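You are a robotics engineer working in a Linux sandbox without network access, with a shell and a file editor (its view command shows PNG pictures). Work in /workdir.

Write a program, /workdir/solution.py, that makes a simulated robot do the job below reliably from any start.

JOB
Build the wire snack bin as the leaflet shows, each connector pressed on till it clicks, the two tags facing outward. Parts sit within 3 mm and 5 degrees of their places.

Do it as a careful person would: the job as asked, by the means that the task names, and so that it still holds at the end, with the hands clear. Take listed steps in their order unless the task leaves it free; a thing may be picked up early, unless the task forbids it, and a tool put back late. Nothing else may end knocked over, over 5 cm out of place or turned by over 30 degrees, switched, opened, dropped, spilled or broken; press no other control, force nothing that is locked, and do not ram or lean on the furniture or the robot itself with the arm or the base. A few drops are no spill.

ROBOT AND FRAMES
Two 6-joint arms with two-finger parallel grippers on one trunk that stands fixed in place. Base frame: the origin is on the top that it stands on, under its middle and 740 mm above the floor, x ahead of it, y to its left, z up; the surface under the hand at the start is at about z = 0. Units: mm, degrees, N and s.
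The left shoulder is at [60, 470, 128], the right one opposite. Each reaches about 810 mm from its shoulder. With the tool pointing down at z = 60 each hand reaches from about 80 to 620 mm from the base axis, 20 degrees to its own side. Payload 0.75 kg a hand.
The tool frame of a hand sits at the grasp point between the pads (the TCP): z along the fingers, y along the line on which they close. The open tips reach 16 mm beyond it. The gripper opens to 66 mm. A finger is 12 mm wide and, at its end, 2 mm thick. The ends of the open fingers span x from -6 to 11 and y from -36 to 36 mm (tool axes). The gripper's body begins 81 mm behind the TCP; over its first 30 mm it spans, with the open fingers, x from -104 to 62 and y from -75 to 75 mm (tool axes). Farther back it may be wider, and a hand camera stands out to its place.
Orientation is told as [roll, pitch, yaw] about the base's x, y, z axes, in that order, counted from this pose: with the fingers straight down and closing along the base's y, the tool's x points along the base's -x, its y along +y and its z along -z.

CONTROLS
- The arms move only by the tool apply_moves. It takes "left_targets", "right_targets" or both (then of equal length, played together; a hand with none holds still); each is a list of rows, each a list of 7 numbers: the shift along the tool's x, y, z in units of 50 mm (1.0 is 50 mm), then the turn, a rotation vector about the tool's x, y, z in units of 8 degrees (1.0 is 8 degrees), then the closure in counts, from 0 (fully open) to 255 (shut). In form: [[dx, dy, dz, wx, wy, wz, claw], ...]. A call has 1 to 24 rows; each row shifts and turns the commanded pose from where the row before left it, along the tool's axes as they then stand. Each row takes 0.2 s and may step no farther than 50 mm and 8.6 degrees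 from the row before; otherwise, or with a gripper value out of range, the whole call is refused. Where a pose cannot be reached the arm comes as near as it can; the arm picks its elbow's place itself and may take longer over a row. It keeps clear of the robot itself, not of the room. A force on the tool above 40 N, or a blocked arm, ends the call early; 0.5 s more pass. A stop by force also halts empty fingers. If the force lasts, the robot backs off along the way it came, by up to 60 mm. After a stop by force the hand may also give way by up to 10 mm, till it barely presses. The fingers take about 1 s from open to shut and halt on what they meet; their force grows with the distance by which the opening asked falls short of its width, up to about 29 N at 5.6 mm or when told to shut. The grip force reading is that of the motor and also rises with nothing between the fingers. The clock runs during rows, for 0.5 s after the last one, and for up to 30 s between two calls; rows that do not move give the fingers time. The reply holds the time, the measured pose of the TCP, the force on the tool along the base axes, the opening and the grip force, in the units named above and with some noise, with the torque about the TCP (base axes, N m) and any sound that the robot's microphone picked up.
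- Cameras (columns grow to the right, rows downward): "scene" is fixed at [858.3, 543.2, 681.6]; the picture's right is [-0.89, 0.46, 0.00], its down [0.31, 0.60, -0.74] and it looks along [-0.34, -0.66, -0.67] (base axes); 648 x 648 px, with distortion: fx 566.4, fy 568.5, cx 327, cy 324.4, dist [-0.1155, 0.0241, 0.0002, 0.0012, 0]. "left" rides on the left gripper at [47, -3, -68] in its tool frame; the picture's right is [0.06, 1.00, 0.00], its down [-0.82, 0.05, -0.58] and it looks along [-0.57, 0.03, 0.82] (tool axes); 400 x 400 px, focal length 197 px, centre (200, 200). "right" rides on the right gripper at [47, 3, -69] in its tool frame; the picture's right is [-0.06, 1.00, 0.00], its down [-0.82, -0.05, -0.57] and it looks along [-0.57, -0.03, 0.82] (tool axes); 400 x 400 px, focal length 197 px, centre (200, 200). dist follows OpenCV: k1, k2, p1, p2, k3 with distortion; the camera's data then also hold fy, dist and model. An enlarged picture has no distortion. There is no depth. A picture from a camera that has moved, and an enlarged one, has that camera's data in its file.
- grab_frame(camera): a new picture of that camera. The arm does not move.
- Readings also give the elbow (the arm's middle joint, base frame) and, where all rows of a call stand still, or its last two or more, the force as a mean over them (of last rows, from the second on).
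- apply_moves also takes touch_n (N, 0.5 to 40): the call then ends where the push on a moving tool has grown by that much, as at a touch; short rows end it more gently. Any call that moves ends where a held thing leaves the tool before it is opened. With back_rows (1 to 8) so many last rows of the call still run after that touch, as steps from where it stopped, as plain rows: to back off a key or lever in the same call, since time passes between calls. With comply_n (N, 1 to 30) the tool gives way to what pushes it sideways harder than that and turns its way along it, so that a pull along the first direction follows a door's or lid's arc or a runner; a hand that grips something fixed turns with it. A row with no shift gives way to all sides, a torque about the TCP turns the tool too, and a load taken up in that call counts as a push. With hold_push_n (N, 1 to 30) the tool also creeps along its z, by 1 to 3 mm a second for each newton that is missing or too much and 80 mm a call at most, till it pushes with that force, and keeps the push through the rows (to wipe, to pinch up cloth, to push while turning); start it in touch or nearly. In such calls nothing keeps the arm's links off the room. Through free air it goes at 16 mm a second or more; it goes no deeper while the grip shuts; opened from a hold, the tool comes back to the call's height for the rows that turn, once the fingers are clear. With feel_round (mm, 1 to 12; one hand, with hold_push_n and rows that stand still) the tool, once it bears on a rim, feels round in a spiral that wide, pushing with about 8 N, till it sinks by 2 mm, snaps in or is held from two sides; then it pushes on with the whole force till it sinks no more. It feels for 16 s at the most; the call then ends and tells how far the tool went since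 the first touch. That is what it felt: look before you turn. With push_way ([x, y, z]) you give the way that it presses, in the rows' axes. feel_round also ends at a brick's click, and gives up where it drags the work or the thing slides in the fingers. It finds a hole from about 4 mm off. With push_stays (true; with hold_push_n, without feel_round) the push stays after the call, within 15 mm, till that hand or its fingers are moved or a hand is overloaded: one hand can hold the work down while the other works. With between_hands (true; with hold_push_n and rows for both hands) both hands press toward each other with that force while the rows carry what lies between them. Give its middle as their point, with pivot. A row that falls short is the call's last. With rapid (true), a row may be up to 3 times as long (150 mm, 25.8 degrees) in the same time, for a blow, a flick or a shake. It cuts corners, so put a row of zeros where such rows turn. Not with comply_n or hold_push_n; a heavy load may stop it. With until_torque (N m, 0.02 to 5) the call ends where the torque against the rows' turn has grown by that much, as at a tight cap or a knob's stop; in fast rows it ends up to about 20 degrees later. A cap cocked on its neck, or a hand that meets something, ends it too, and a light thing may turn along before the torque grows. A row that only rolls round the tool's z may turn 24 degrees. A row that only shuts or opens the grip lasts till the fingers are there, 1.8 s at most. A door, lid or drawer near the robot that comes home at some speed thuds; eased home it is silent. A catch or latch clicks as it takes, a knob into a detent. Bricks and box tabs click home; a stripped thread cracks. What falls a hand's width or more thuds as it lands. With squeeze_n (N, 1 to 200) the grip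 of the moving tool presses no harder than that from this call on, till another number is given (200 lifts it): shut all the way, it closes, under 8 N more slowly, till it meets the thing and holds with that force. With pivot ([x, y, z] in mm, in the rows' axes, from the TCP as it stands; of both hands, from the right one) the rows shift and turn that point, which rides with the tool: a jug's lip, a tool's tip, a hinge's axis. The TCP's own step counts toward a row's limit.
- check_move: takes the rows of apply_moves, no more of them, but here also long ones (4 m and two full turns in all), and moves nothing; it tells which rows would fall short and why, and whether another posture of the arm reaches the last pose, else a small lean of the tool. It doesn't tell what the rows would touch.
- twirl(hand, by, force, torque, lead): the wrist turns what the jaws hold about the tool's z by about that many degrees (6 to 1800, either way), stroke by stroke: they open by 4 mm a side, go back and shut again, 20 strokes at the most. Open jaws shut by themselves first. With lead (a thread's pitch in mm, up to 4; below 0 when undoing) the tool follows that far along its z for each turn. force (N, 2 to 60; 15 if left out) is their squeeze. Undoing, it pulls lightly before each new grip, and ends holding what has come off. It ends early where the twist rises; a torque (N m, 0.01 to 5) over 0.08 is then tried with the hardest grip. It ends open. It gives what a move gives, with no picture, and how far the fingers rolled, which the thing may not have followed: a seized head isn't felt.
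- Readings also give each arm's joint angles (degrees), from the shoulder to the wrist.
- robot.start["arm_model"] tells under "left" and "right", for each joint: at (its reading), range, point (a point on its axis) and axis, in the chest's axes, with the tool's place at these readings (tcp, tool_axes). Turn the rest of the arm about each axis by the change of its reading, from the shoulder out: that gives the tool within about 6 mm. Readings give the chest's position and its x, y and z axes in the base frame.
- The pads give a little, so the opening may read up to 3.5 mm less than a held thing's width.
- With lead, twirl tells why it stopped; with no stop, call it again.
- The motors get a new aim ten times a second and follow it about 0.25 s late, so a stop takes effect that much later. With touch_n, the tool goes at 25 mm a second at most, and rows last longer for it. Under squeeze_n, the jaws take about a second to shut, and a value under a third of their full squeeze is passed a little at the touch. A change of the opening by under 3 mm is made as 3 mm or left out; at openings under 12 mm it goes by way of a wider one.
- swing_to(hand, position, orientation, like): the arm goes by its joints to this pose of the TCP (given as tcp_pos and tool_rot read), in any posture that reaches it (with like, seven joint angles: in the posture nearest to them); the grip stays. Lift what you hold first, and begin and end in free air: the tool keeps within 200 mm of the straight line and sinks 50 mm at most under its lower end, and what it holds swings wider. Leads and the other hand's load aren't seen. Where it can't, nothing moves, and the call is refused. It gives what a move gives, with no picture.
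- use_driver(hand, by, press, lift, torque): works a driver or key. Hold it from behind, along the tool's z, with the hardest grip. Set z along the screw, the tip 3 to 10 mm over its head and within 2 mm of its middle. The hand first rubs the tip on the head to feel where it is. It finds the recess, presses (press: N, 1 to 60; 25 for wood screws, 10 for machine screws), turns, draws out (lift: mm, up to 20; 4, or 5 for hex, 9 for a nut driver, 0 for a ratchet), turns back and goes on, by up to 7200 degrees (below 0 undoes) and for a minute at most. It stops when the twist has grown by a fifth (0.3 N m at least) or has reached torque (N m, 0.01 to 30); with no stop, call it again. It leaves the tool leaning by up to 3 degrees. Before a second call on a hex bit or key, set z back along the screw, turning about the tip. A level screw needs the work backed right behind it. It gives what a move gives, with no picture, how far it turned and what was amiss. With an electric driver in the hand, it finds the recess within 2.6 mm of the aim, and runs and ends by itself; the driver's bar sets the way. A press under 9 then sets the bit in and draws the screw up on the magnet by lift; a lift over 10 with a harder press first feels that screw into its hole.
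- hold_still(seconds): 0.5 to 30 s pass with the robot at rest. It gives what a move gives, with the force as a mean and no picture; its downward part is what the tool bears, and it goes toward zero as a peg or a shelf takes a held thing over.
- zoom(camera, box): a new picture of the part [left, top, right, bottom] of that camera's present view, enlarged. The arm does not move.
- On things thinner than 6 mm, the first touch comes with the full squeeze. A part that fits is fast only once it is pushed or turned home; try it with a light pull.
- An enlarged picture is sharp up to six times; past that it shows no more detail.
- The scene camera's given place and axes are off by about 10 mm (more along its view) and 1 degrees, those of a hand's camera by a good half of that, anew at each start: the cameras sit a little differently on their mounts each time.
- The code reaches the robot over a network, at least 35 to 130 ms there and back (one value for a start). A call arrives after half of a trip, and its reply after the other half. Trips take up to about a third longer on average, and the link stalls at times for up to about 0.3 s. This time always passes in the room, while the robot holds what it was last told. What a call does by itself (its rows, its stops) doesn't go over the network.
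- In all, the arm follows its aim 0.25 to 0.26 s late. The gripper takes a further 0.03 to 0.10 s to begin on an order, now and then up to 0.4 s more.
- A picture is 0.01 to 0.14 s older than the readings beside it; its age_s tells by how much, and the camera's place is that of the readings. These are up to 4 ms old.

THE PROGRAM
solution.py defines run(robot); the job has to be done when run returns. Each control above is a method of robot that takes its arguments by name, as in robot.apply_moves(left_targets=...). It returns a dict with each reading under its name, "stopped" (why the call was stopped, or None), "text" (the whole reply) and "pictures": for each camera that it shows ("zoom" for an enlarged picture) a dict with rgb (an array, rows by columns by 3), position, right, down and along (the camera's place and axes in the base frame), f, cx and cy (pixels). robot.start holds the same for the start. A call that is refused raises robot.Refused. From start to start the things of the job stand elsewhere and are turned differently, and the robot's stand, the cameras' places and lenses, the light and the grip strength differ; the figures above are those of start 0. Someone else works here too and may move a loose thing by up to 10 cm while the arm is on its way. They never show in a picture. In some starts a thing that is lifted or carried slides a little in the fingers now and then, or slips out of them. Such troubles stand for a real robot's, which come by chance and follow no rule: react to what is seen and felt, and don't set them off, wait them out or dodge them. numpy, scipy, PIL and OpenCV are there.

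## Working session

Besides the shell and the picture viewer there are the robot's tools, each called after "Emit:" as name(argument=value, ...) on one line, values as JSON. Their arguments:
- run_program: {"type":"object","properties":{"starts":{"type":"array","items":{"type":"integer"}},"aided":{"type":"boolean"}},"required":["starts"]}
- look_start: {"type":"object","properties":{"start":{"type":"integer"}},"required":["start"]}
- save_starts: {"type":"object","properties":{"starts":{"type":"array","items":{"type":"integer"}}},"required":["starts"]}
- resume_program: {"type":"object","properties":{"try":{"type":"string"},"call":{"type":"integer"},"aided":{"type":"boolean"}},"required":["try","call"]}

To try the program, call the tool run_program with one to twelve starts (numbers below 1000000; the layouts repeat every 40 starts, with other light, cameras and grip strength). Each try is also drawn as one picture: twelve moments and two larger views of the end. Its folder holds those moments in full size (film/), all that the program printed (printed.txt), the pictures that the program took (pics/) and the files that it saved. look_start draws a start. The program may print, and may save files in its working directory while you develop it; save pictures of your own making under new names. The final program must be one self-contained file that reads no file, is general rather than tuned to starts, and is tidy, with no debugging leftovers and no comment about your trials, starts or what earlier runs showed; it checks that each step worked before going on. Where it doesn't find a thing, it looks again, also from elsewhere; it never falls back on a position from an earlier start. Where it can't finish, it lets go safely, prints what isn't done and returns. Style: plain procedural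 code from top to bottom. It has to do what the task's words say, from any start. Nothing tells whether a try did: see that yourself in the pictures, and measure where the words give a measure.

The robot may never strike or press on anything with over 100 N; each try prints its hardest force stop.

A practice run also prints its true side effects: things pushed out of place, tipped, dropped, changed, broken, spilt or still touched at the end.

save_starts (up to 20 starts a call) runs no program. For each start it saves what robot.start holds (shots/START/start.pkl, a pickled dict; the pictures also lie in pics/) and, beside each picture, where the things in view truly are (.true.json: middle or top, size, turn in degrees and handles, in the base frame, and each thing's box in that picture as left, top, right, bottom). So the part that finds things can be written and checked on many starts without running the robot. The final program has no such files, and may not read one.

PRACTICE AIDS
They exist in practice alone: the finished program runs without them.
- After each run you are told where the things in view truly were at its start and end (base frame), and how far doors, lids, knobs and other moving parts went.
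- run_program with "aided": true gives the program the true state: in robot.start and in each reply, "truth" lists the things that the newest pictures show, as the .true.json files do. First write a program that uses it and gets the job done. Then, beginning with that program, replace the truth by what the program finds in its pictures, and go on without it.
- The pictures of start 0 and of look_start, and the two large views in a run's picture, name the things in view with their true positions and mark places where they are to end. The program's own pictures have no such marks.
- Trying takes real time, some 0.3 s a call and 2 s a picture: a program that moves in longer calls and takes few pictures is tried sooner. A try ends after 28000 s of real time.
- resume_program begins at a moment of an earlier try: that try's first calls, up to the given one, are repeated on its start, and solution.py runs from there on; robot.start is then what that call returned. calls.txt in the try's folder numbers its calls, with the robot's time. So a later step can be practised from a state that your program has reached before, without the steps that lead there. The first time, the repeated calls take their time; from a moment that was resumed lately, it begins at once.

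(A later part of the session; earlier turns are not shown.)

View /workdir/tmp/a.png

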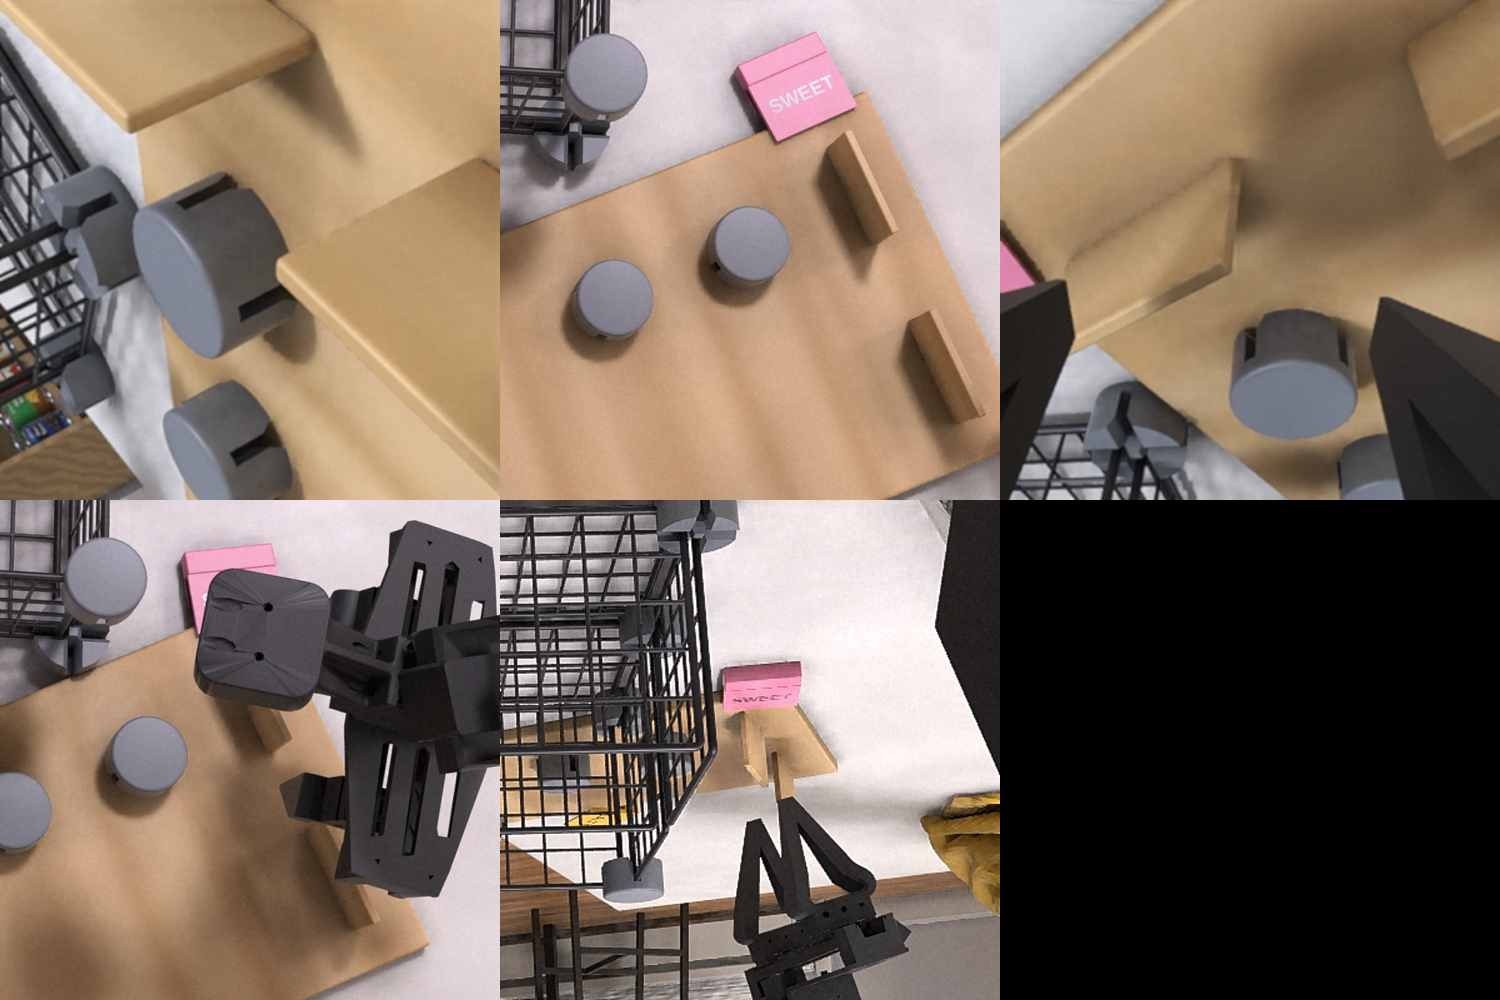

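```bash
cd /workdir; grep -H "search board" runs/040_start60/log.txt | cut -c1-140 | head; for r in runs/040_* runs/039_* runs/036_* runs/032_* runs/031_*; do echo -n "$r "; grep -m1 "search board" $r/log.txt | cut -d']' -f2- | cut -c1-100; done
```

```text
runs/040_start60/log.txt:[12|48|9] search board scene 5 9.51 0.33 [624.3, -72.0, 0.1, 0.0, -0.1, -180.0]
runs/040_start60/log.txt:[872|2087|147] search board scene 5 4.3 0.22 [635.5, -66.9, -0.2, -0.1, 0.2, -178.0]
runs/040_start60/log.txt:[985|2304|166] search board scene 5 5.7 0.24 [633.0, -63.8, -0.2, 0.0, -0.3, 180.0]
runs/040_start60/log.txt:[1180|2816|272] search board scene 5 6.76 0.26 [633.0, -67.6, -0.1, -0.0, -0.4, 180.0]
runs/040_start60/log.txt:[1279|3159|322] search board scene 5 4.57 0.25 [632.9, -142.4, -0.1, 0.0, -0.1, 179.9]
runs/040_start60/log.txt:[1360|3465|374] search board scene 5 5.81 0.25 [633.1, -65.7, 0.0, 0.1, -0.4, -180.0]
runs/040_start60/log.txt:[1400|3643|418] search board scene 5 7.82 0.29 [633.0, -68.1, 0.2, -0.1, -0.5, 179.9]
runs/040_start60/log.txt:[1563|4118|542] search board scene 5 5.09 0.23 [633.1, -65.5, -0.1, 0.1, -0.1, 179.9]
runs/040_start60/log.txt:[1580|4189|574] search board scene 5 5.94 0.25 [634.4, -50.6, -0.3, -0.0, 0.0, -179.0]
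runs/040_start60/log.txt:[1614|4334|637] search board scene 5 7.64 0.35 [633.6, 48.1, 0.3, 0.1, -0.2, 179.8]
runs/040_start136  search board scene 5 31.03 0.52 [520.9, 356.6, 0.1, 0.0, 0.1, 0.2]
runs/040_start137  search board scene 5 44.69 0.62 [529.0, 358.3, -0.0, 0.0, -0.1, 1.5]
runs/040_start60  search board scene 5 9.51 0.33 [624.3, -72.0, 0.1, 0.0, -0.1, -180.0]
runs/040_start61  search board scene 5 44.69 0.62 [470.5, 299.7, 0.6, 0.2, -0.2, -0.0]
runs/040_start62  search board scene 5 30.27 0.51 [509.9, 363.4, 0.3, 0.1, 0.1, -1.2]
runs/040_start63  search board scene 5 28.01 0.49 [527.7, 364.2, 0.5, 0.1, 0.1, 1.1]
runs/040_start64  search board scene 5 28.01 0.49 [471.0, 303.2, 0.1, 0.1, 0.0, 1.2]
runs/040_start65  search board scene 5 52.45 0.67 [466.9, 387.7, 0.5, 0.2, -0.2, 3.2]
runs/040_start66  search board scene 5 33.14 0.53 [488.0, 318.8, 0.4, 0.2, -0.1, 0.0]
runs/040_start67  search board scene 5 59.39 0.72 [521.6, 355.9, 0.1, 0.2, -0.2, -0.0]
runs/040_start68  search board scene 5 26.64 0.5 [461.9, 319.8, 0.7, 0.1, 0.1, -0.4]
runs/040_start69  search board scene 5 36.42 0.56 [543.2, 362.2, 0.2, 0.1, 0.1, -0.2]
runs/039_start134  search board scene 5 41.04 0.59 [521.0, 198.8, 0.2, -0.0, -0.1, 2.0]
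runs/039_start135  search board scene 5 23.01 0.49 [486.9, 361.1, 0.5, -0.1, 0.2, -0.2]
runs/039_start20  search board scene 5 35.31 0.55 [520.2, 358.2, 0.5, -0.0, 0.1, -0.2]
runs/039_start21  search board scene 5 34.22 0.54 [456.9, 293.1, 0.7, 0.1, -0.1, 1.5]
runs/039_start22  search board scene 5 38.7 0.58 [521.5, 357.5, 0.3, -0.1, -0.0, 1.1]
runs/039_start23  search board scene 5 26.04 0.48 [507.6, 349.6, 0.5, -0.0, 0.1, -1.0]
runs/039_start24  search board scene 5 32.08 0.53 [471.6, 303.0, 0.0, 0.1, -0.0, 0.8]
runs/039_start25  search board scene 5 36.42 0.56 [475.6, 412.9, 0.2, -0.2, -0.3, 2.2]
runs/039_start26  search board scene 5 31.94 0.54 [499.9, 290.6, -0.1, -0.1, -0.1, 1.2]
runs/039_start27  search board scene 5 30.01 0.51 [517.2, 370.2, 0.8, 0.2, -0.2, 0.5]
runs/039_start28  search board scene 5 44.69 0.62 [484.1, 292.6, 0.5, 0.0, -0.1, 0.6]
runs/039_start29  search board scene 5 28.01 0.49 [525.2, 359.1, -0.0, -0.0, -0.1, 0.7]
runs/036_start124  search board scene 5 32.08 0.53 [470.5, 407.7, -0.2, -0.0, -0.0, -0.1]
runs/036_start125  search board scene 5 36.42 0.56 [526.7, 368.6, 0.5, -0.0, 0.1, 2.5]
runs/036_start126  search board scene 5 24.22 0.46 [456.8, 295.2, 0.5, 0.1, -0.1, 3.9]
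runs/036_start127  search board scene 5 51.11 0.66 [473.2, 309.5, 0.3, -0.1, 0.1, -0.6]
runs/036_start128  search board scene 5 34.22 0.54 [516.9, 348.5, -0.3, -0.0, -0.1, -2.2]
runs/036_start129  search board scene 5 34.22 0.54 [477.8, 305.4, 0.3, 0.0, -0.0, 0.1]
runs/036_start130  search board scene 5 31.3 0.52 [534.0, 366.9, 0.5, 0.1, 0.1, 1.3]
runs/036_start131  search board scene 5 37.55 0.57 [473.8, 305.0, 0.3, 0.1, -0.1, 0.9]
runs/036_start132  search board scene 5 42.24 0.6 [478.1, 406.7, 0.0, -0.1, -0.2, 1.1]
runs/036_start133  search board scene 5 43.46 0.61 [477.2, 320.4, 0.2, 0.1, -0.1, 1.3]
runs/036_start97  search board scene 5 39.86 0.59 [522.6, 358.1, 0.0, -0.0, -0.1, 1.5]
runs/036_start99  search board scene 5 30.27 0.51 [470.8, 311.3, 0.2, 0.6, 0.4, -2.2]
runs/032_start120  search board scene 5 37.55 0.57 [521.7, 198.7, 0.3, 0.0, 0.1, 1.2]
runs/032_start121  search board scene 5 45.94 0.63 [476.5, 322.4, 0.4, 0.0, 0.0, -0.4]
runs/032_start122  search board scene 5 37.55 0.57 [469.0, 315.5, 0.3, 0.1, -0.1, -0.9]
runs/032_start86  search board scene 5 42.89 0.62 [493.2, 280.5, -0.2, -0.2, -0.0, 4.3]
runs/032_start87  search board scene 5 22.42 0.44 [481.9, 308.3, 0.5, -0.1, 0.1, -1.4]
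runs/032_start92  search board scene 5 41.04 0.59 [487.0, 420.0, 0.4, 0.0, -0.1, -0.4]
runs/032_start94  search board scene 5 37.55 0.57 [536.3, 219.8, 0.2, -0.0, -0.1, 1.1]
runs/032_start95  search board scene 5 61.36 0.73 [486.3, 346.8, -0.0, -0.1, -0.1, -0.4]
runs/032_start96  search board scene 5 33.14 0.53 [531.1, 363.5, 0.2, 0.1, 0.0, -0.2]
runs/032_start97  search board scene 5 38.7 0.58 [522.5, 358.3, -0.1, -0.1, -0.1, 1.5]
runs/032_start98  search board scene 5 38.7 0.58 [481.1, 314.0, 0.0, 0.0, -0.0, 0.6]
runs/032_start99  search board scene 5 29.96 0.59 [685.4, -507.8, -0.0, 0.0, 0.0, 178.8]
runs/031_start123  search board scene [[42, 0.62, [528.7, 372.5, 0.3, -1.4]], [3, 0.22, [572.1, 264.4, 0.0, 79.6]], [3
runs/031_start81  search board scene [[31, 0.53, [467.3, 313.0, 0.2, -0.5]], [0, 0.37, [538.0, -296.3, 0.1, 179.6]], 
runs/031_start82  search board scene [[50, 0.66, [481.1, 316.2, 0.4, -0.1]], [0, 0.12, [404.9, -319.6, -0.0, -79.2]],
runs/031_start83  search board scene [[34, 0.54, [522.8, 349.1, -0.0, -1.0]], [0, 0.21, [556.3, -195.6, -0.0, -80.4]]
runs/031_start84  search board scene [[41, 0.59, [469.4, 413.7, -0.0, 0.3]], [0, 0.25, [578.5, 236.3, 0.0, -179.2]], 
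runs/031_start86  search board scene [[40, 0.6, [497.4, 283.2, -0.1, 4.0]], [13, 0.36, [219.1, 534.5, -0.1, 34.2]], [
runs/031_start87  search board scene [[29, 0.5, [481.9, 308.1, 0.5, -1.3]], [5, 0.23, [582.1, -30.6, -0.1, -178.8]], 
runs/031_start89  search board scene [[8, 0.28, [581.7, -508.6, -0.0, 90.0]], [30, 0.54, [469.4, 310.5, 0.5, -0.4]], 
runs/031_start91  search board scene [[32, 0.53, [460.9, 319.4, 0.2, 0.8]], [8, 0.27, [568.9, 322.1, -0.0, -178.8]], 
runs/031_start92  search board scene [[38, 0.57, [486.8, 419.4, 0.4, -0.5]], [0, 0.3, [470.6, -170.4, -0.0, 162.3]], 
runs/031_start93  search board scene [[27, 0.5, [456.2, 316.5, -0.2, -1.7]], [13, 0.37, [584.0, -70.7, 0.0, 170.4]], 
runs/031_start94  search board scene [[36, 0.56, [536.4, 219.7, 0.2, 1.2]], [0, 0.4, [616.3, -384.2, 0.0, 177.1]], [0
```

```bash
cd /workdir && ls && wc -l src/*.py && cat src/g_survey.py
```

```text
build.sh
exp
final.py
pics
runs
shots
solution.py
src
src_019
src_024
src_025
src_025b
src_026
src_027
src_028
src_029
src_030
src_031
src_032
src_032b
src_036
src_039
src_040
start0
tmp
   219 src/a_geom.py
   187 src/b_parts.py
   175 src/c_arm.py
   363 src/d_see.py
   115 src/e_path.py
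   304 src/f_find.py
   135 src/g_survey.py
   315 src/h_plan.py
   393 src/i_act.py
   225 src/j_main.py
  2431 total

# ------------------------------------------------------------------ taking stock and calibrating


def add_thing(room, kind, T=np.eye(4), base=None):
    room.things.append(new_thing(kind, T, base=base))
    return room.things[-1]


def level_scene(room, view, things):
    """Corrects the scene camera's height and tilt by things that stand on the table."""
    if view.camera == "scene":
        view.doubt = np.array([60, 60, 80, 5, 5, 5])
        fit(room, [view], things, [RESTING] * len(things), (5, 3, 1.5))
        room.scene_pose = view.pose


def clear_view(room):
    """Parks the arms; a hand that is low among things not yet seen goes straight up first."""
    for arm in room.arms.values():
        resync(room, arm)
        place = np.r_[arm.tool[:2, 3], 340]
        raised = joints_for(arm.side, tool_pose(place, bearing(place - SHOULDER[arm.side]), 35), arm.q)
        if things_of(room, "unseen") and arm.tool[2, 3] < 330 and np.isfinite(raised).all():
            follow(room, arm, [np.r_[raised[:5], arm.q[5]]], keep=0)
        park(room, arm)


def survey(room):
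    """Finds the floor, the rack of grids, the leaflet and the board."""
    unseen, turns, doubt = new_thing("unseen", np.eye(4)), np.arange(0, 180, 2), (30, 30, 30, 2, 2, 8)
    room.things = [unseen]
    floor = room.floor = add_thing(room, "floor")
    view = find_big(room, floor, turns, WORK_MIDDLE, WORK_HALF, 0.75, doubt)
    if view.camera != "scene":
        view = find_big(room, floor, turns, floor.pose[:3, 3], (130, 130), 0.65, doubt)
    floor.pose = pose(about(2, bearing(floor.pose[:3, 0])), spot_at(view, project(view, floor.pose[:3, 3])[0], 0))
    level_scene(room, view, [floor])
    room.rack = add_thing(room, "rack")
    for slot in RACK_SLOTS:
        add_thing(room, "grid", slot, room.rack)
    view = find_big(room, room.rack, turns - 90, WORK_MIDDLE, WORK_HALF, 0.62)
    level_scene(room, view, [floor, room.rack])
    find_big(room, add_thing(room, "leaflet"), np.arange(-45, 45), np.array([280, 30, 100]), (160, 400), 0.55,
             (15, 15, 2, 0.3, 2, 5))
    find_big(room, add_thing(room, "board"), np.arange(0, 360, 2), WORK_MIDDLE, WORK_HALF - 100, 0.2)
    room.things = others(room, unseen)


def solve_calibration(room, sightings, first_floor):
    """Finds the joints' offsets, the cameras' mounts and the floor's place that explain all sightings of it."""
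    feet = np.c_[FEET, np.zeros(len(FEET))]
    doubt = np.array([20, 20, 1.5] + [1.5, 1.5, 1.5, 3, 3, 3, 5, 5, 5, 0.5, 0.5, 0.5] * 2)

    def unpack(x):
        return (shift(x[0], x[1]) @ first_floor @ spin(2, x[2]),
                {side: (own[:6], room.arms[side].told_mount @ nudge(own[6:] * TO_RADIANS))
                 for side, own in zip(SIDES, x[3:].reshape(2, 12))})

    def errors(x):
        floor, arms = unpack(x)
        listed = [0.8 * x / doubt]
        for side, reading, seen in sightings:
            expected = carry(inverse(forward(side, reading + arms[side][0]) @ arms[side][1]) @ floor, feet)
            listed.append(((unit(expected) - unit(carry(seen, feet))) * length(expected)[:, None]).ravel())
        return np.concatenate(listed)

    solution = least_squares(errors, room.calibration, loss="soft_l1", f_scale=1.5, x_scale=doubt, ftol=1e-5)
    room.calibration = solution.x
    floor, arms = unpack(solution.x)
    for side, arm in room.arms.items():
        arm.q = arm.q - arm.offset + arms[side][0]
        arm.offset, arm.mount = arms[side]
        arm.tool = forward(side, arm.q)
    change = floor @ inverse(room.floor.pose)
    room.scene_pose = change @ room.scene_pose
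    for thing in room.things:
        thing.pose = change @ thing.pose
    return np.sqrt((solution.fun[len(doubt):].reshape(len(sightings), -1) ** 2).mean(axis=1))


def calibrate(room):
    """Each hand's camera looks at the floor from postures as unlike each other as may be."""
    sightings, floor, first_floor = [], room.floor, room.floor.pose
    for arm in room.arms.values():
        options = viewpoints(room, arm, floor.pose[:3, 3], 200, 430, 3000)
        visited, seen_before = [], len(sightings)
        while len(sightings) < seen_before + 9:
            if len(visited) == min(15, len(options)):
                raise Setback(f"the {arm.side} hand's camera does not find the floor")
            novelty = cdist(options * [2, 1.5, 1.5, 1, 1, 0.6], np.array(visited or [arm.q]) * [2, 1.5, 1.5, 1, 1, 0.6])
            visited.append(options[np.argmax(novelty.min(axis=1)) if visited else np.argmin(novelty)])
            travel(room, arm, visited[-1], FULL_OPENING)
            known = floor.pose
            view = look(room, arm.side, known[:3, 3], 190)
            found = search(room, view, floor, bearing(known[:3, 0]) + np.arange(-8, 9, 2), known[:3, 3], (55, 55), 0.84,
                           heights=(-16, -8, 0, 8, 16), doubt=(30, 30, 30, 5, 5, 8))
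            seen, floor.pose = inverse(view.taken_at) @ floor.pose, known
            if found:
                sightings.append((arm.side, arm.q - arm.offset, seen))
                misfit = solve_calibration(room, sightings, first_floor)
                log("calibration", arm.side, misfit * 10, brief(floor.pose))
                if misfit.max() > 1.3:
                    solve_calibration(room, sightings[:-1], first_floor)
                    raise Setback("the floor has moved")
        park(room, arm)
    log("calibrated", room.calibration)


def find_parts(room):
    """Looks for the parts that are not known: where one was lost, round the board, then all over."""
    middles = room.lost_at + [things_of(room, "board")[0].pose[:3, 3]] + [WORK_MIDDLE + y * EY for y in (0, -380, 380)]
    areas = [(outlooks(room, middle, 225), middle) for middle in middles]
    for _, (outlook, middle) in itertools.product(range(3), areas):
        view = next(outlook, None) if any(missing(room, kind) for kind in PARTS) else None
        if view is not None:
            if missing(room, "grid"):
                find_grid(room, view)
            if missing(room, "connector"):
                find_connectors(room, view, middle, 225)
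            for word in WORDS:
                find_tag(room, view, word)
    room.lost_at = []


def new_room(robot):
    """All that the program knows. `margin` is the distance kept on the way; `unrest` grows with each setback."""
    start = robot.start
    room = SimpleNamespace(robot=robot, arms={side: new_arm(start, side) for side in SIDES}, lenses=start["pictures"],
                           scene_pose=camera_pose(start["pictures"]["scene"]), white={}, calibration=np.zeros(27),
                           things=[new_thing("unseen", np.eye(4))], floor=None, rack=None, seats=SEATS, grasps={},
                           lost_at=[], failed=[], clicks=0, prepared=False, floor_placed=False,
                           margin=45.0, unrest=0.0, chance=np.random.default_rng(0))
    take_in(room, start)
    return room
```

```bash
cd /workdir && cat src/d_see.py
```

```text
# ------------------------------------------------------------------ pictures

WORK_MIDDLE, WORK_HALF = np.array([480.0, 30.0, 0.0]), np.array([260.0, 540.0])  # the table within reach
TURNS = 12  # directions in which lines are looked for
DARK = math.log(55 + 12)  # a wire does not show against anything darker
RESTING = (15, 15, 0.6, 0.2, 0.2, 8)  # doubt (mm, degrees) about the pose of a thing that stands on the table
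IN_RACK, LOOSE = (2, 2, 1, 2, 1, 1), (8, 8, 8, 6, 6, 6)


def eye_of(room, camera):
    return room.scene_pose if camera == "scene" else room.arms[camera].tool @ room.arms[camera].mount


def new_view(room, camera, picture):
    """A picture with its camera's true pose, and the robot as it stood in it."""
    rgb = cv2.GaussianBlur(picture["rgb"].astype(np.float32), (0, 0), 0.7)
    T = eye_of(room, camera)
    robot = np.vstack([robot_balls(arm) for arm in room.arms.values()])
    robot = robot[length(robot[:, :3] - T[:3, 3]) > robot[:, 3] + 8]
    view = SimpleNamespace(camera=camera, rgb=rgb, logs=np.log(rgb + 12), gray=np.log(rgb.mean(axis=2) + 12),
                           f=picture["f"], centre=np.array([picture["cx"], picture["cy"]]) - 0.5, size=len(rgb),
                           doubt=np.array([1, 1, 1, 0.1, 0.1, 0.1]) * (2 if camera == "scene" else 1),
                           taken_at=T, pose=T, robot=robot, maps={})
    if camera not in room.white:
        room.white[camera] = table_colour(view)
    view.white = room.white[camera]
    return view


def look(room, camera, middle, half):
    """An enlarged picture of what lies within `half` mm of a point."""
    lens = room.lenses[camera]
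    local = carry(inverse(eye_of(room, camera)), middle)
    slope = local[:2] / max(local[2], 1)
    size, bend = len(lens["rgb"]), 1 + lens.get("dist", [0])[0] * min(slope @ slope, 1)
    reach = round(np.clip(lens["f"] * half * (1 + slope @ slope) / length(local), size / 12 + 0.5, size / 2 - 1))
    pixel = [lens["cx"], lens["cy"]] + lens["f"] * slope * bend
    x, y = np.clip(pixel, reach, size - reach).round().astype(int).tolist()
    reply = room.robot.zoom(camera=camera, box=[x - reach, y - reach, x + reach, y + reach])
    return new_view(room, camera, reply["pictures"]["zoom"])


def table_colour(view):
    """The colour in which this camera shows the white table."""
    pixels = np.stack(np.meshgrid(*[np.linspace(2, view.size - 3, 50)] * 2), axis=-1)
    on_table = (np.abs(spot_at(view, pixels, 0) - WORK_MIDDLE)[..., :2] < 0.8 * WORK_HALF).all(axis=-1)
    colours = sample(view.rgb, pixels)[on_table | (on_table.sum() < 50)]
    return np.median(colours[colours.min(axis=1) >= np.percentile(colours.min(axis=1), 55)], axis=0)


def project(view, points):
    """Pixels of base-frame points, and how many pixels a mm spans there."""
    local = carry(inverse(view.pose), points)
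    scale = view.f / np.maximum(local[..., 2], 1.0)
    return view.centre + local[..., :2] * scale[..., None], scale


def sample(image, pixels):
    return cv2.remap(image, pixels.astype(np.float32), None, cv2.INTER_LINEAR, borderMode=cv2.BORDER_REPLICATE)


def depths(solids, eye, rays, shrink=0.0):
    """How far along each ray from the eye each solid begins; infinite where the ray misses it."""
    poses, halves, is_round = solids
    halves = halves[:, None] - shrink
    start, ray = carry(inverse(poses), eye)[:, None], rays @ poses[:, :3, :3] + 1e-9
    near, far = (-np.sign(ray) * halves - start) / ray, (np.sign(ray) * halves - start) / ray
    start, ray = start[is_round, :, :2], ray[is_round, :, :2]
    a, b = (ray ** 2).sum(-1), (ray * start).sum(-1)
    root = np.sqrt(np.maximum(b * b - a * ((start ** 2).sum(-1) - halves[is_round, :, 0] ** 2), 0))
    near[is_round, :, :2], far[is_round, :, :2] = ((-b - root) / a)[..., None], ((-b + root) / a)[..., None]
    near = np.maximum(np.maximum(near[..., 0], near[..., 1]), np.maximum(near[..., 2], 0))
    return np.where(near + 1e-3 < np.minimum(np.minimum(far[..., 0], far[..., 1]), far[..., 2]), near, np.inf)


def free_sight(eye, rays, solids, balls):
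    """How far the eye sees along each ray before a solid or a ball is in the way."""
    to_ball = balls[:, :3] - eye
    ahead = to_ball @ rays.T
    grazed = (ahead > 0) & ((to_ball ** 2).sum(-1)[:, None] - ahead ** 2 < (balls[:, 3:] + 1.5) ** 2)
    return np.minimum(depths(solids, eye, rays, 0.6).min(axis=0), np.where(grazed, ahead, np.inf).min(axis=0))


def in_sight(eye, points, solids, balls):
    return free_sight(eye, unit(points - eye), solids, balls) > length(points - eye) - 1.5


def rays_through(view, pixels):
    local = np.concatenate([(pixels - view.centre) / view.f, np.ones(pixels.shape[:-1] + (1,))], axis=-1)
    return unit(local) @ view.pose[:3, :3].T


def spot_at(view, pixels, height):
    """Where the rays through the pixels come down to that height."""
    rays = rays_through(view, pixels)
    return view.pose[:3, 3] + rays * ((height - view.pose[2, 3]) / np.minimum(rays[..., 2], -1e-3))[..., None]


def facing(eye, marks):
    """Which marks face the eye; marks of an outline count only where they are one."""
    toward = unit(eye[..., None, :] - marks[:, AT])
    a, b = (marks[:, FACE_A] * toward).sum(-1), (marks[:, FACE_B] * toward).sum(-1)
    flat = (marks[:, FACE_A] == marks[:, FACE_B]).all(axis=1)
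    edge = np.where(marks[:, OUTLINE] > 0, a * b < 0, np.maximum(a, b) > np.where(flat, 0.3, 0.05))
    return (edge | (marks[:, RADIUS] > 0)) & (np.abs((marks[:, ALONG] * toward).sum(-1)) < 0.95)


def visible(view, marks, solids):
    pixels, _ = project(view, marks[:, AT])
    eye = view.pose[:3, 3]
    shown = facing(eye, marks) & (pixels > 4).all(axis=1) & (pixels < view.size - 5).all(axis=1)
    shown &= (marks[:, AT] - eye) @ view.pose[:3, 2] > 25
    if shown.any():
        shown[shown] = in_sight(eye, marks[shown, AT], solids, view.robot)
    return shown


def wire_picture(view, wires):
    """For each pixel that a wire covers, how many pixels a mm spans on the nearest one."""
    stops = wires[:, None, :3] + np.linspace(0, 1, 6)[:, None] * (wires[:, None, 3:6] - wires[:, None, :3])
    pieces = np.stack([stops[:, :-1], stops[:, 1:]], axis=2).reshape(-1, 2, 3)
    ends, scale = project(view, pieces)
    radii = np.repeat(wires[:, 6], 5)[:, None] * scale
    aside = unit(ends[:, 1] - ends[:, 0])[:, None, ::-1] * [1, -1] * radii[..., None]
    corners = np.concatenate([ends + aside, (ends - aside)[:, ::-1]], axis=1)
    within = ((corners.max(axis=1) > 0) & (corners.min(axis=1) < view.size)).all(axis=1)
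    shown = within & (scale.max(axis=1) < view.f / 20)
    picture = np.zeros((view.size, view.size), np.float32)
    for piece in sorted(np.flatnonzero(shown), key=lambda piece: scale[piece, 0]):
        cv2.fillConvexPoly(picture, (16 * corners[piece]).astype(np.int32), float(scale[piece].mean()), shift=4)
    return picture


def lines_at(view, marks):
    """The marks in a picture: pixels, pixels for a mm, directions along, directions across (outward at an edge)."""
    pixels, scale = project(view, marks[:, AT])
    along = unit(project(view, marks[:, AT] + marks[:, ALONG])[0] - pixels)
    across = along[:, ::-1] * [1, -1]
    outward = project(view, marks[:, AT] + marks[:, FACE_A] + marks[:, FACE_B])[0] - pixels
    return pixels, scale, along, across * np.where((across * outward).sum(1) < 0, -1, 1)[:, None]


def open_sides(view, marks, wires, reach):
    """On which sides a mark could show: no other wire is in front of it or within the reach of the search, and
    beside a wire it is light enough. An edge minds only the wires in front."""
    pixels, scale, _, across = lines_at(view, marks)
    away = (marks[:, RADIUS] * scale + 1.6)[:, None] + np.outer(0.6 * reach * scale, np.linspace(0, 1, 5))
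    spots = np.round(pixels[:, None] + np.multiply.outer([-1, 1], away[..., None] * across[:, None])).reshape(-1, 5, 2)
    covered, light = (sample(image, spots).reshape(2, -1, 5).max(axis=2) for image in (wires, view.gray))
    in_front = sample(wires, np.round(pixels[None]))[0] * (view.f / scale - 14) < view.f
    open_wires = (covered == 0) & (light > DARK) & in_front
    return np.where(marks[:, RADIUS] > 0, open_wires, (covered <= 0.97 * scale).all(axis=0))


def tint(view, word):
    """How much each pixel has the colour of that tag, in light or shade; above 0.5 it is the tag's."""
    if word not in view.maps:
        red, green, blue = np.moveaxis(np.log(view.rgb / view.white + 0.03), 2, 0)
        if word == "sweet":
            strength = np.minimum(red - green, 0.8 * (red - green) + 1.3 * (blue - green)) - 0.2
        else:
            strength = green - blue - 1.3 * np.abs(red - green) - 0.24
        view.maps[word] = np.clip(0.5 + strength / 0.24, 0, 1).astype(np.float32)
    return view.maps[word]


def measure(view, marks, sides, reach, word):
    """Looks across each mark for its wire or edge. Gives the pixels found, the directions across and which count."""
    pixels, scale, along, across = lines_at(view, marks)
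    shares = np.linspace(-1, 1, 25)
    span = np.maximum(reach * scale, 1.5)[:, None]
    gap = np.maximum(np.maximum(0.2 * scale, 0.8)[:, None], span / 12)

    def rise(image, offset):
        line = pixels[:, None] + across[:, None] * (span * shares + offset)[..., None]
        beside, step = (along * np.maximum(0.6 * scale, 1)[:, None])[:, None], (across * gap)[:, None]
        return sum(sample(image, line + k * beside + step) - sample(image, line + k * beside - step)
                   for k in (-1, 0, 1)) / 3

    if word:
        strength = np.maximum(-rise(tint(view, word), 0), 0) / 3
    else:
        half = np.maximum(marks[:, RADIUS] * scale, 1.0)[:, None]
        flanks = np.maximum([-rise(view.gray, -half), rise(view.gray, half)], 0)
        dark = np.sqrt(np.where(sides[..., None], flanks, flanks[::-1]).prod(axis=0))
        strength = np.where(marks[:, RADIUS, None] > 0, dark, length(rise(view.logs, 0)) / 1.7)
    best = np.argmax(np.sqrt(strength) * np.exp(-0.4 * shares ** 2), axis=1)
    rows, peak = np.arange(len(best)), np.clip(best, 1, len(shares) - 2)
    for _ in range(3):
        peak = np.clip(peak + np.argmax([strength[rows, peak + k] for k in (-1, 0, 1)], axis=0) - 1, 1, len(shares) - 2)
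    before, top, after = (strength[rows, peak + k] for k in (-1, 0, 1))
    fraction = np.clip(0.5 * (before - after) / np.minimum(before - 2 * top + after, -1e-9), -1, 1)
    found = pixels + across * span * (shares[peak] + fraction / 12)[:, None]
    return found, across, (top > 0.045) & (top >= before) & (top >= after)


def marks_of(room, thing, apart_from=()):
    """The marks of a thing and of the grids fitted to it, in its own frame."""
    parts = [part for part in others(room, *apart_from) if part.base is thing and part.kind == "grid"]
    return np.vstack([thing.shape.marks] + [moved_marks(inverse(thing.pose) @ part.pose, part.shape.marks)
                                            for part in parts])


def observe(room, views, things, marks, reach):
    """What each view shows of each thing's marks."""
    scene = others(room, *things) + list(things)
    solids = solids_of(scene, opaque_only=True)
    wires = np.vstack([moved_wires(thing.pose, thing.shape.wires) for thing in scene])
    sightings = []
    for v, view in enumerate(views):
        covered = wire_picture(view, wires)
        for t, thing in enumerate(things):
            placed = moved_marks(thing.pose, marks[t])
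            shown = np.flatnonzero(visible(view, placed, solids))
            sides = open_sides(view, placed[shown], covered, reach) if len(shown) else np.zeros((2, 0), bool)
            shown, sides = shown[sides.any(axis=0)], sides[:, sides.any(axis=0)]
            if len(shown):
                found, across, counts = measure(view, placed[shown], sides, reach, thing.word)
                sightings.append(SimpleNamespace(view=v, thing=t, points=marks[t][shown, AT], found=found,
                                                 across=across, counts=counts))
    return sightings


def fit(room, views, things, doubts, reaches=(4, 2, 1)):
    """Moves the things, and the cameras as far as their poses are in doubt, till the marks lie on what the
    views show. The first camera counts the most. Gives for each thing how many marks show and which share fits."""
    marks = [marks_of(room, thing, things) for thing in things]
    doubts = [*doubts, 0.2 * views[0].doubt] + [view.doubt for view in views[1:]]
    stiffness = ((np.array(doubts) * TO_RADIANS) ** -2).ravel()
    first_poses = [thing.pose for thing in things]
    steps = np.array([np.zeros(6)] * len(things) + [step_of(inverse(view.taken_at) @ view.pose) for view in views])
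    for reach in reaches:
        sightings = observe(room, views, things, marks, reach)
        for _ in range(4):
            H, b = np.diag(stiffness), -stiffness * steps.ravel()
            for seen in sightings:
                view, M = views[seen.view], inverse(views[seen.view].pose) @ things[seen.thing].pose
                local = carry(M, seen.points)
                scale = view.f / local[:, 2]
                error = ((seen.found - view.centre - local[:, :2] * scale[:, None]) * seen.across).sum(1)
                pull = np.c_[seen.across, -(seen.across * local[:, :2]).sum(1) / local[:, 2]] * scale[:, None]
                own = pull @ M[:3, :3]
                J = np.c_[own, np.cross(seen.points, own), -pull, -np.cross(local, pull)]
                weight = seen.counts / (1 + (error / np.maximum(0.45 * reach * scale, 0.6)) ** 2) ** 2
                weight /= np.maximum(0.4, 0.3 * scale) ** 2
                at = np.r_[6 * seen.thing + np.arange(6), 6 * (len(things) + seen.view) + np.arange(6)]
                H[np.ix_(at, at)] += J.T @ (J * weight[:, None])
                b[at] += J.T @ (weight * error)
                seen.fits = seen.counts & (np.abs(error) < np.maximum(0.55 * scale, 0.7))
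            steps += np.linalg.solve(H, b).reshape(-1, 6)
            for t, thing in sorted(enumerate(things), key=lambda pair: pair[1].base is not None):
                move_thing(room, thing, first_poses[t] @ nudge(steps[t]))
            for view, step in zip(views, steps[len(things):]):
                view.pose = view.taken_at @ nudge(step)
    fits = [np.concatenate([[]] + [seen.fits for seen in sightings if seen.thing == t]) for t in range(len(things))]
    return [(len(each), each.sum() / max(len(each), 1)) for each in fits]


# ------------------------------------------------------------------ searching a picture


def line_maps(view, wires, scale):
    """For each direction, how strongly a dark wire (or else an edge) runs through or near each pixel."""
    key = (wires, round(2 * math.log2(scale)))
    if key not in view.maps:
        blur = max((1.2 if wires else 0.7) * scale, 0.6)
        image = cv2.GaussianBlur(view.gray if wires else view.logs, (0, 0), blur)
        orders = ((2, 0), (1, 1), (0, 2)) if wires else ((1, 0), (0, 1))
        slopes = [cv2.Sobel(image, cv2.CV_32F, *order) for order in orders]
        power = []
        for angle in np.arange(TURNS) * math.pi / TURNS:
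            x, y = -math.sin(angle), math.cos(angle)
            if wires:
                power.append((x * x * slopes[0] + 2 * x * y * slopes[1] + y * y * slopes[2]) * (blur ** 2 + 1) / 0.5)
            else:
                power.append(np.sqrt(cv2.transform((x * slopes[0] + y * slopes[1]) ** 2, np.ones((1, 3))))
                             * math.hypot(blur, 1) / 1.6)
        maps = []
        for k in range(TURNS):
            lines = np.clip(power[k] - np.abs(power[k - TURNS // 2]), 0, 1)
            lines = cv2.GaussianBlur(lines, (0, 0), max(scale, 0.7))
            maps.append((lines - 0.7 * cv2.blur(lines, (int(20 * scale) | 1,) * 2)).astype(np.float16))
        view.maps[key] = np.pad(np.array(maps)[:, 1:-1, 1:-1], ((0, 0), (1, 1), (1, 1)))
    return view.maps[key]


def map_cells(view, points, directions):
    """Direction, row and column under which the maps list lines through the points."""
    pixels, _ = project(view, points)
    ways = np.round(bearing(project(view, points + directions)[0] - pixels) * TURNS / 180).astype(int) % TURNS
    columns, rows = np.moveaxis(np.clip(np.round(pixels), 0, view.size - 1).astype(int), -1, 0)
    return ways, rows, columns


def line_strength(view, maps, points, directions):
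    return maps[map_cells(view, points, directions)].astype(np.float32)


def best_pose(room, views, thing, poses):
    """The one among nearby poses at which the thing's marks meet the most lines."""
    solids, marks = solids_of(others(room, thing), opaque_only=True), thing.shape.marks
    total = np.zeros(len(poses))
    for view in views:
        eye = view.pose[:3, 3]
        unhidden = in_sight(eye, carry(thing.pose, marks[:, AT]), solids, view.robot)
        shown = facing(carry(inverse(poses), eye), marks) & unhidden
        maps = line_maps(view, thing.kind == "grid", project(view, thing.pose[:3, 3])[1])
        directions = marks[:, ALONG] @ np.swapaxes(poses[:, :3, :3], 1, 2)
        total += (line_strength(view, maps, carry(poses, marks[:, AT]), directions) * shown).sum(axis=1)
    return poses[np.argmax(total)]


def align(room, views, thing, reach=9.0):
    """Slides each picture till the thing's marks meet the most lines."""
    marks = moved_marks(thing.pose, marks_of(room, thing))
    x, y = every(*[np.arange(-reach, reach + 0.1, 0.75)] * 2)
    for view in views:
        shown = marks[visible(view, marks, solids_of(room.things, opaque_only=True))]
        slides, total = np.c_[x, y] @ view.pose[:3, :2].T, np.zeros(len(x))
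        for wires in set(shown[:, RADIUS] > 0):
            some = shown[(shown[:, RADIUS] > 0) == wires]
            maps = line_maps(view, wires, np.median(project(view, some[:, AT])[1]))
            total += line_strength(view, maps, some[:, AT] - slides[:, None], some[:, ALONG]).sum(axis=1)
        view.pose = pose(p=slides[np.argmax((total + 1) * (1 - 0.012 * np.hypot(x, y)))]) @ view.pose


def locate(room, views, thing, doubt=RESTING):
    """Finds a thing that is a few millimetres from where it is thought to be, in the first camera's frame."""
    align(room, views, thing)
    return fit(room, views, [thing], [doubt], (3, 2, 1.2))[0]


def sweep(view, marks, stances, middle, half, step, count, mask=None):
    """Slides the marks, in each of the given stances, over a part of the table; gives the best poses.
    With a mask, only poses count whose middle shows within it."""
    cells = np.ceil(np.array(half) / step).astype(int)
    pad = math.ceil(length(marks[:, AT]).max() / step) + 1
    x, y = (middle[i] + step * np.arange(-cells[i] - pad, cells[i] + pad + 1) for i in range(2))
    table = np.stack([*np.meshgrid(x, y, indexing="ij"), np.zeros((len(x), len(y)))], axis=-1)
    scale = project(view, np.array([middle[0], middle[1], 0]))[1]
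    layers, scores, spots = {}, [], table[pad:-pad, pad:-pad]
    for stance in stances:
        placed = moved_marks(stance, marks)
        placed = placed[facing(view.pose[:3, 3] - [middle[0], middle[1], 0], placed)]
        heights = np.round(placed[:, 2] / step).astype(int)
        ways = np.round(placed[:, ALONG] * np.where(placed[:, ALONG] @ [1, 0.01, 3] < 0, -4, 4)[:, None]).astype(int)
        total = np.zeros(2 * cells + 1, np.float32)
        for (i, k), height, way, radius in zip(np.round(placed[:, :2] / step).astype(int) + pad, heights, ways,
                                               placed[:, RADIUS]):
            key = (bool(radius > 0), height, *way)
            if key not in layers:
                layers[key] = line_strength(view, line_maps(view, key[0], scale), table + height * step * EZ, way / 4)
            total += layers[key][i:i + total.shape[0], k:k + total.shape[1]]
        if mask is not None:
            total *= sample(mask, project(view, spots + stance[:3, 3])[0])
        scores.append(total / max(len(placed), 1))
    scores, found = np.array(scores), []
    for _ in range(count):
        stance, i, k = np.unravel_index(np.argmax(scores), scores.shape)
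        found.append(shift(*spots[i, k]) @ stances[stance])
        scores[:, length(spots - spots[i, k]) < 8 * step] = -1
    return found
```

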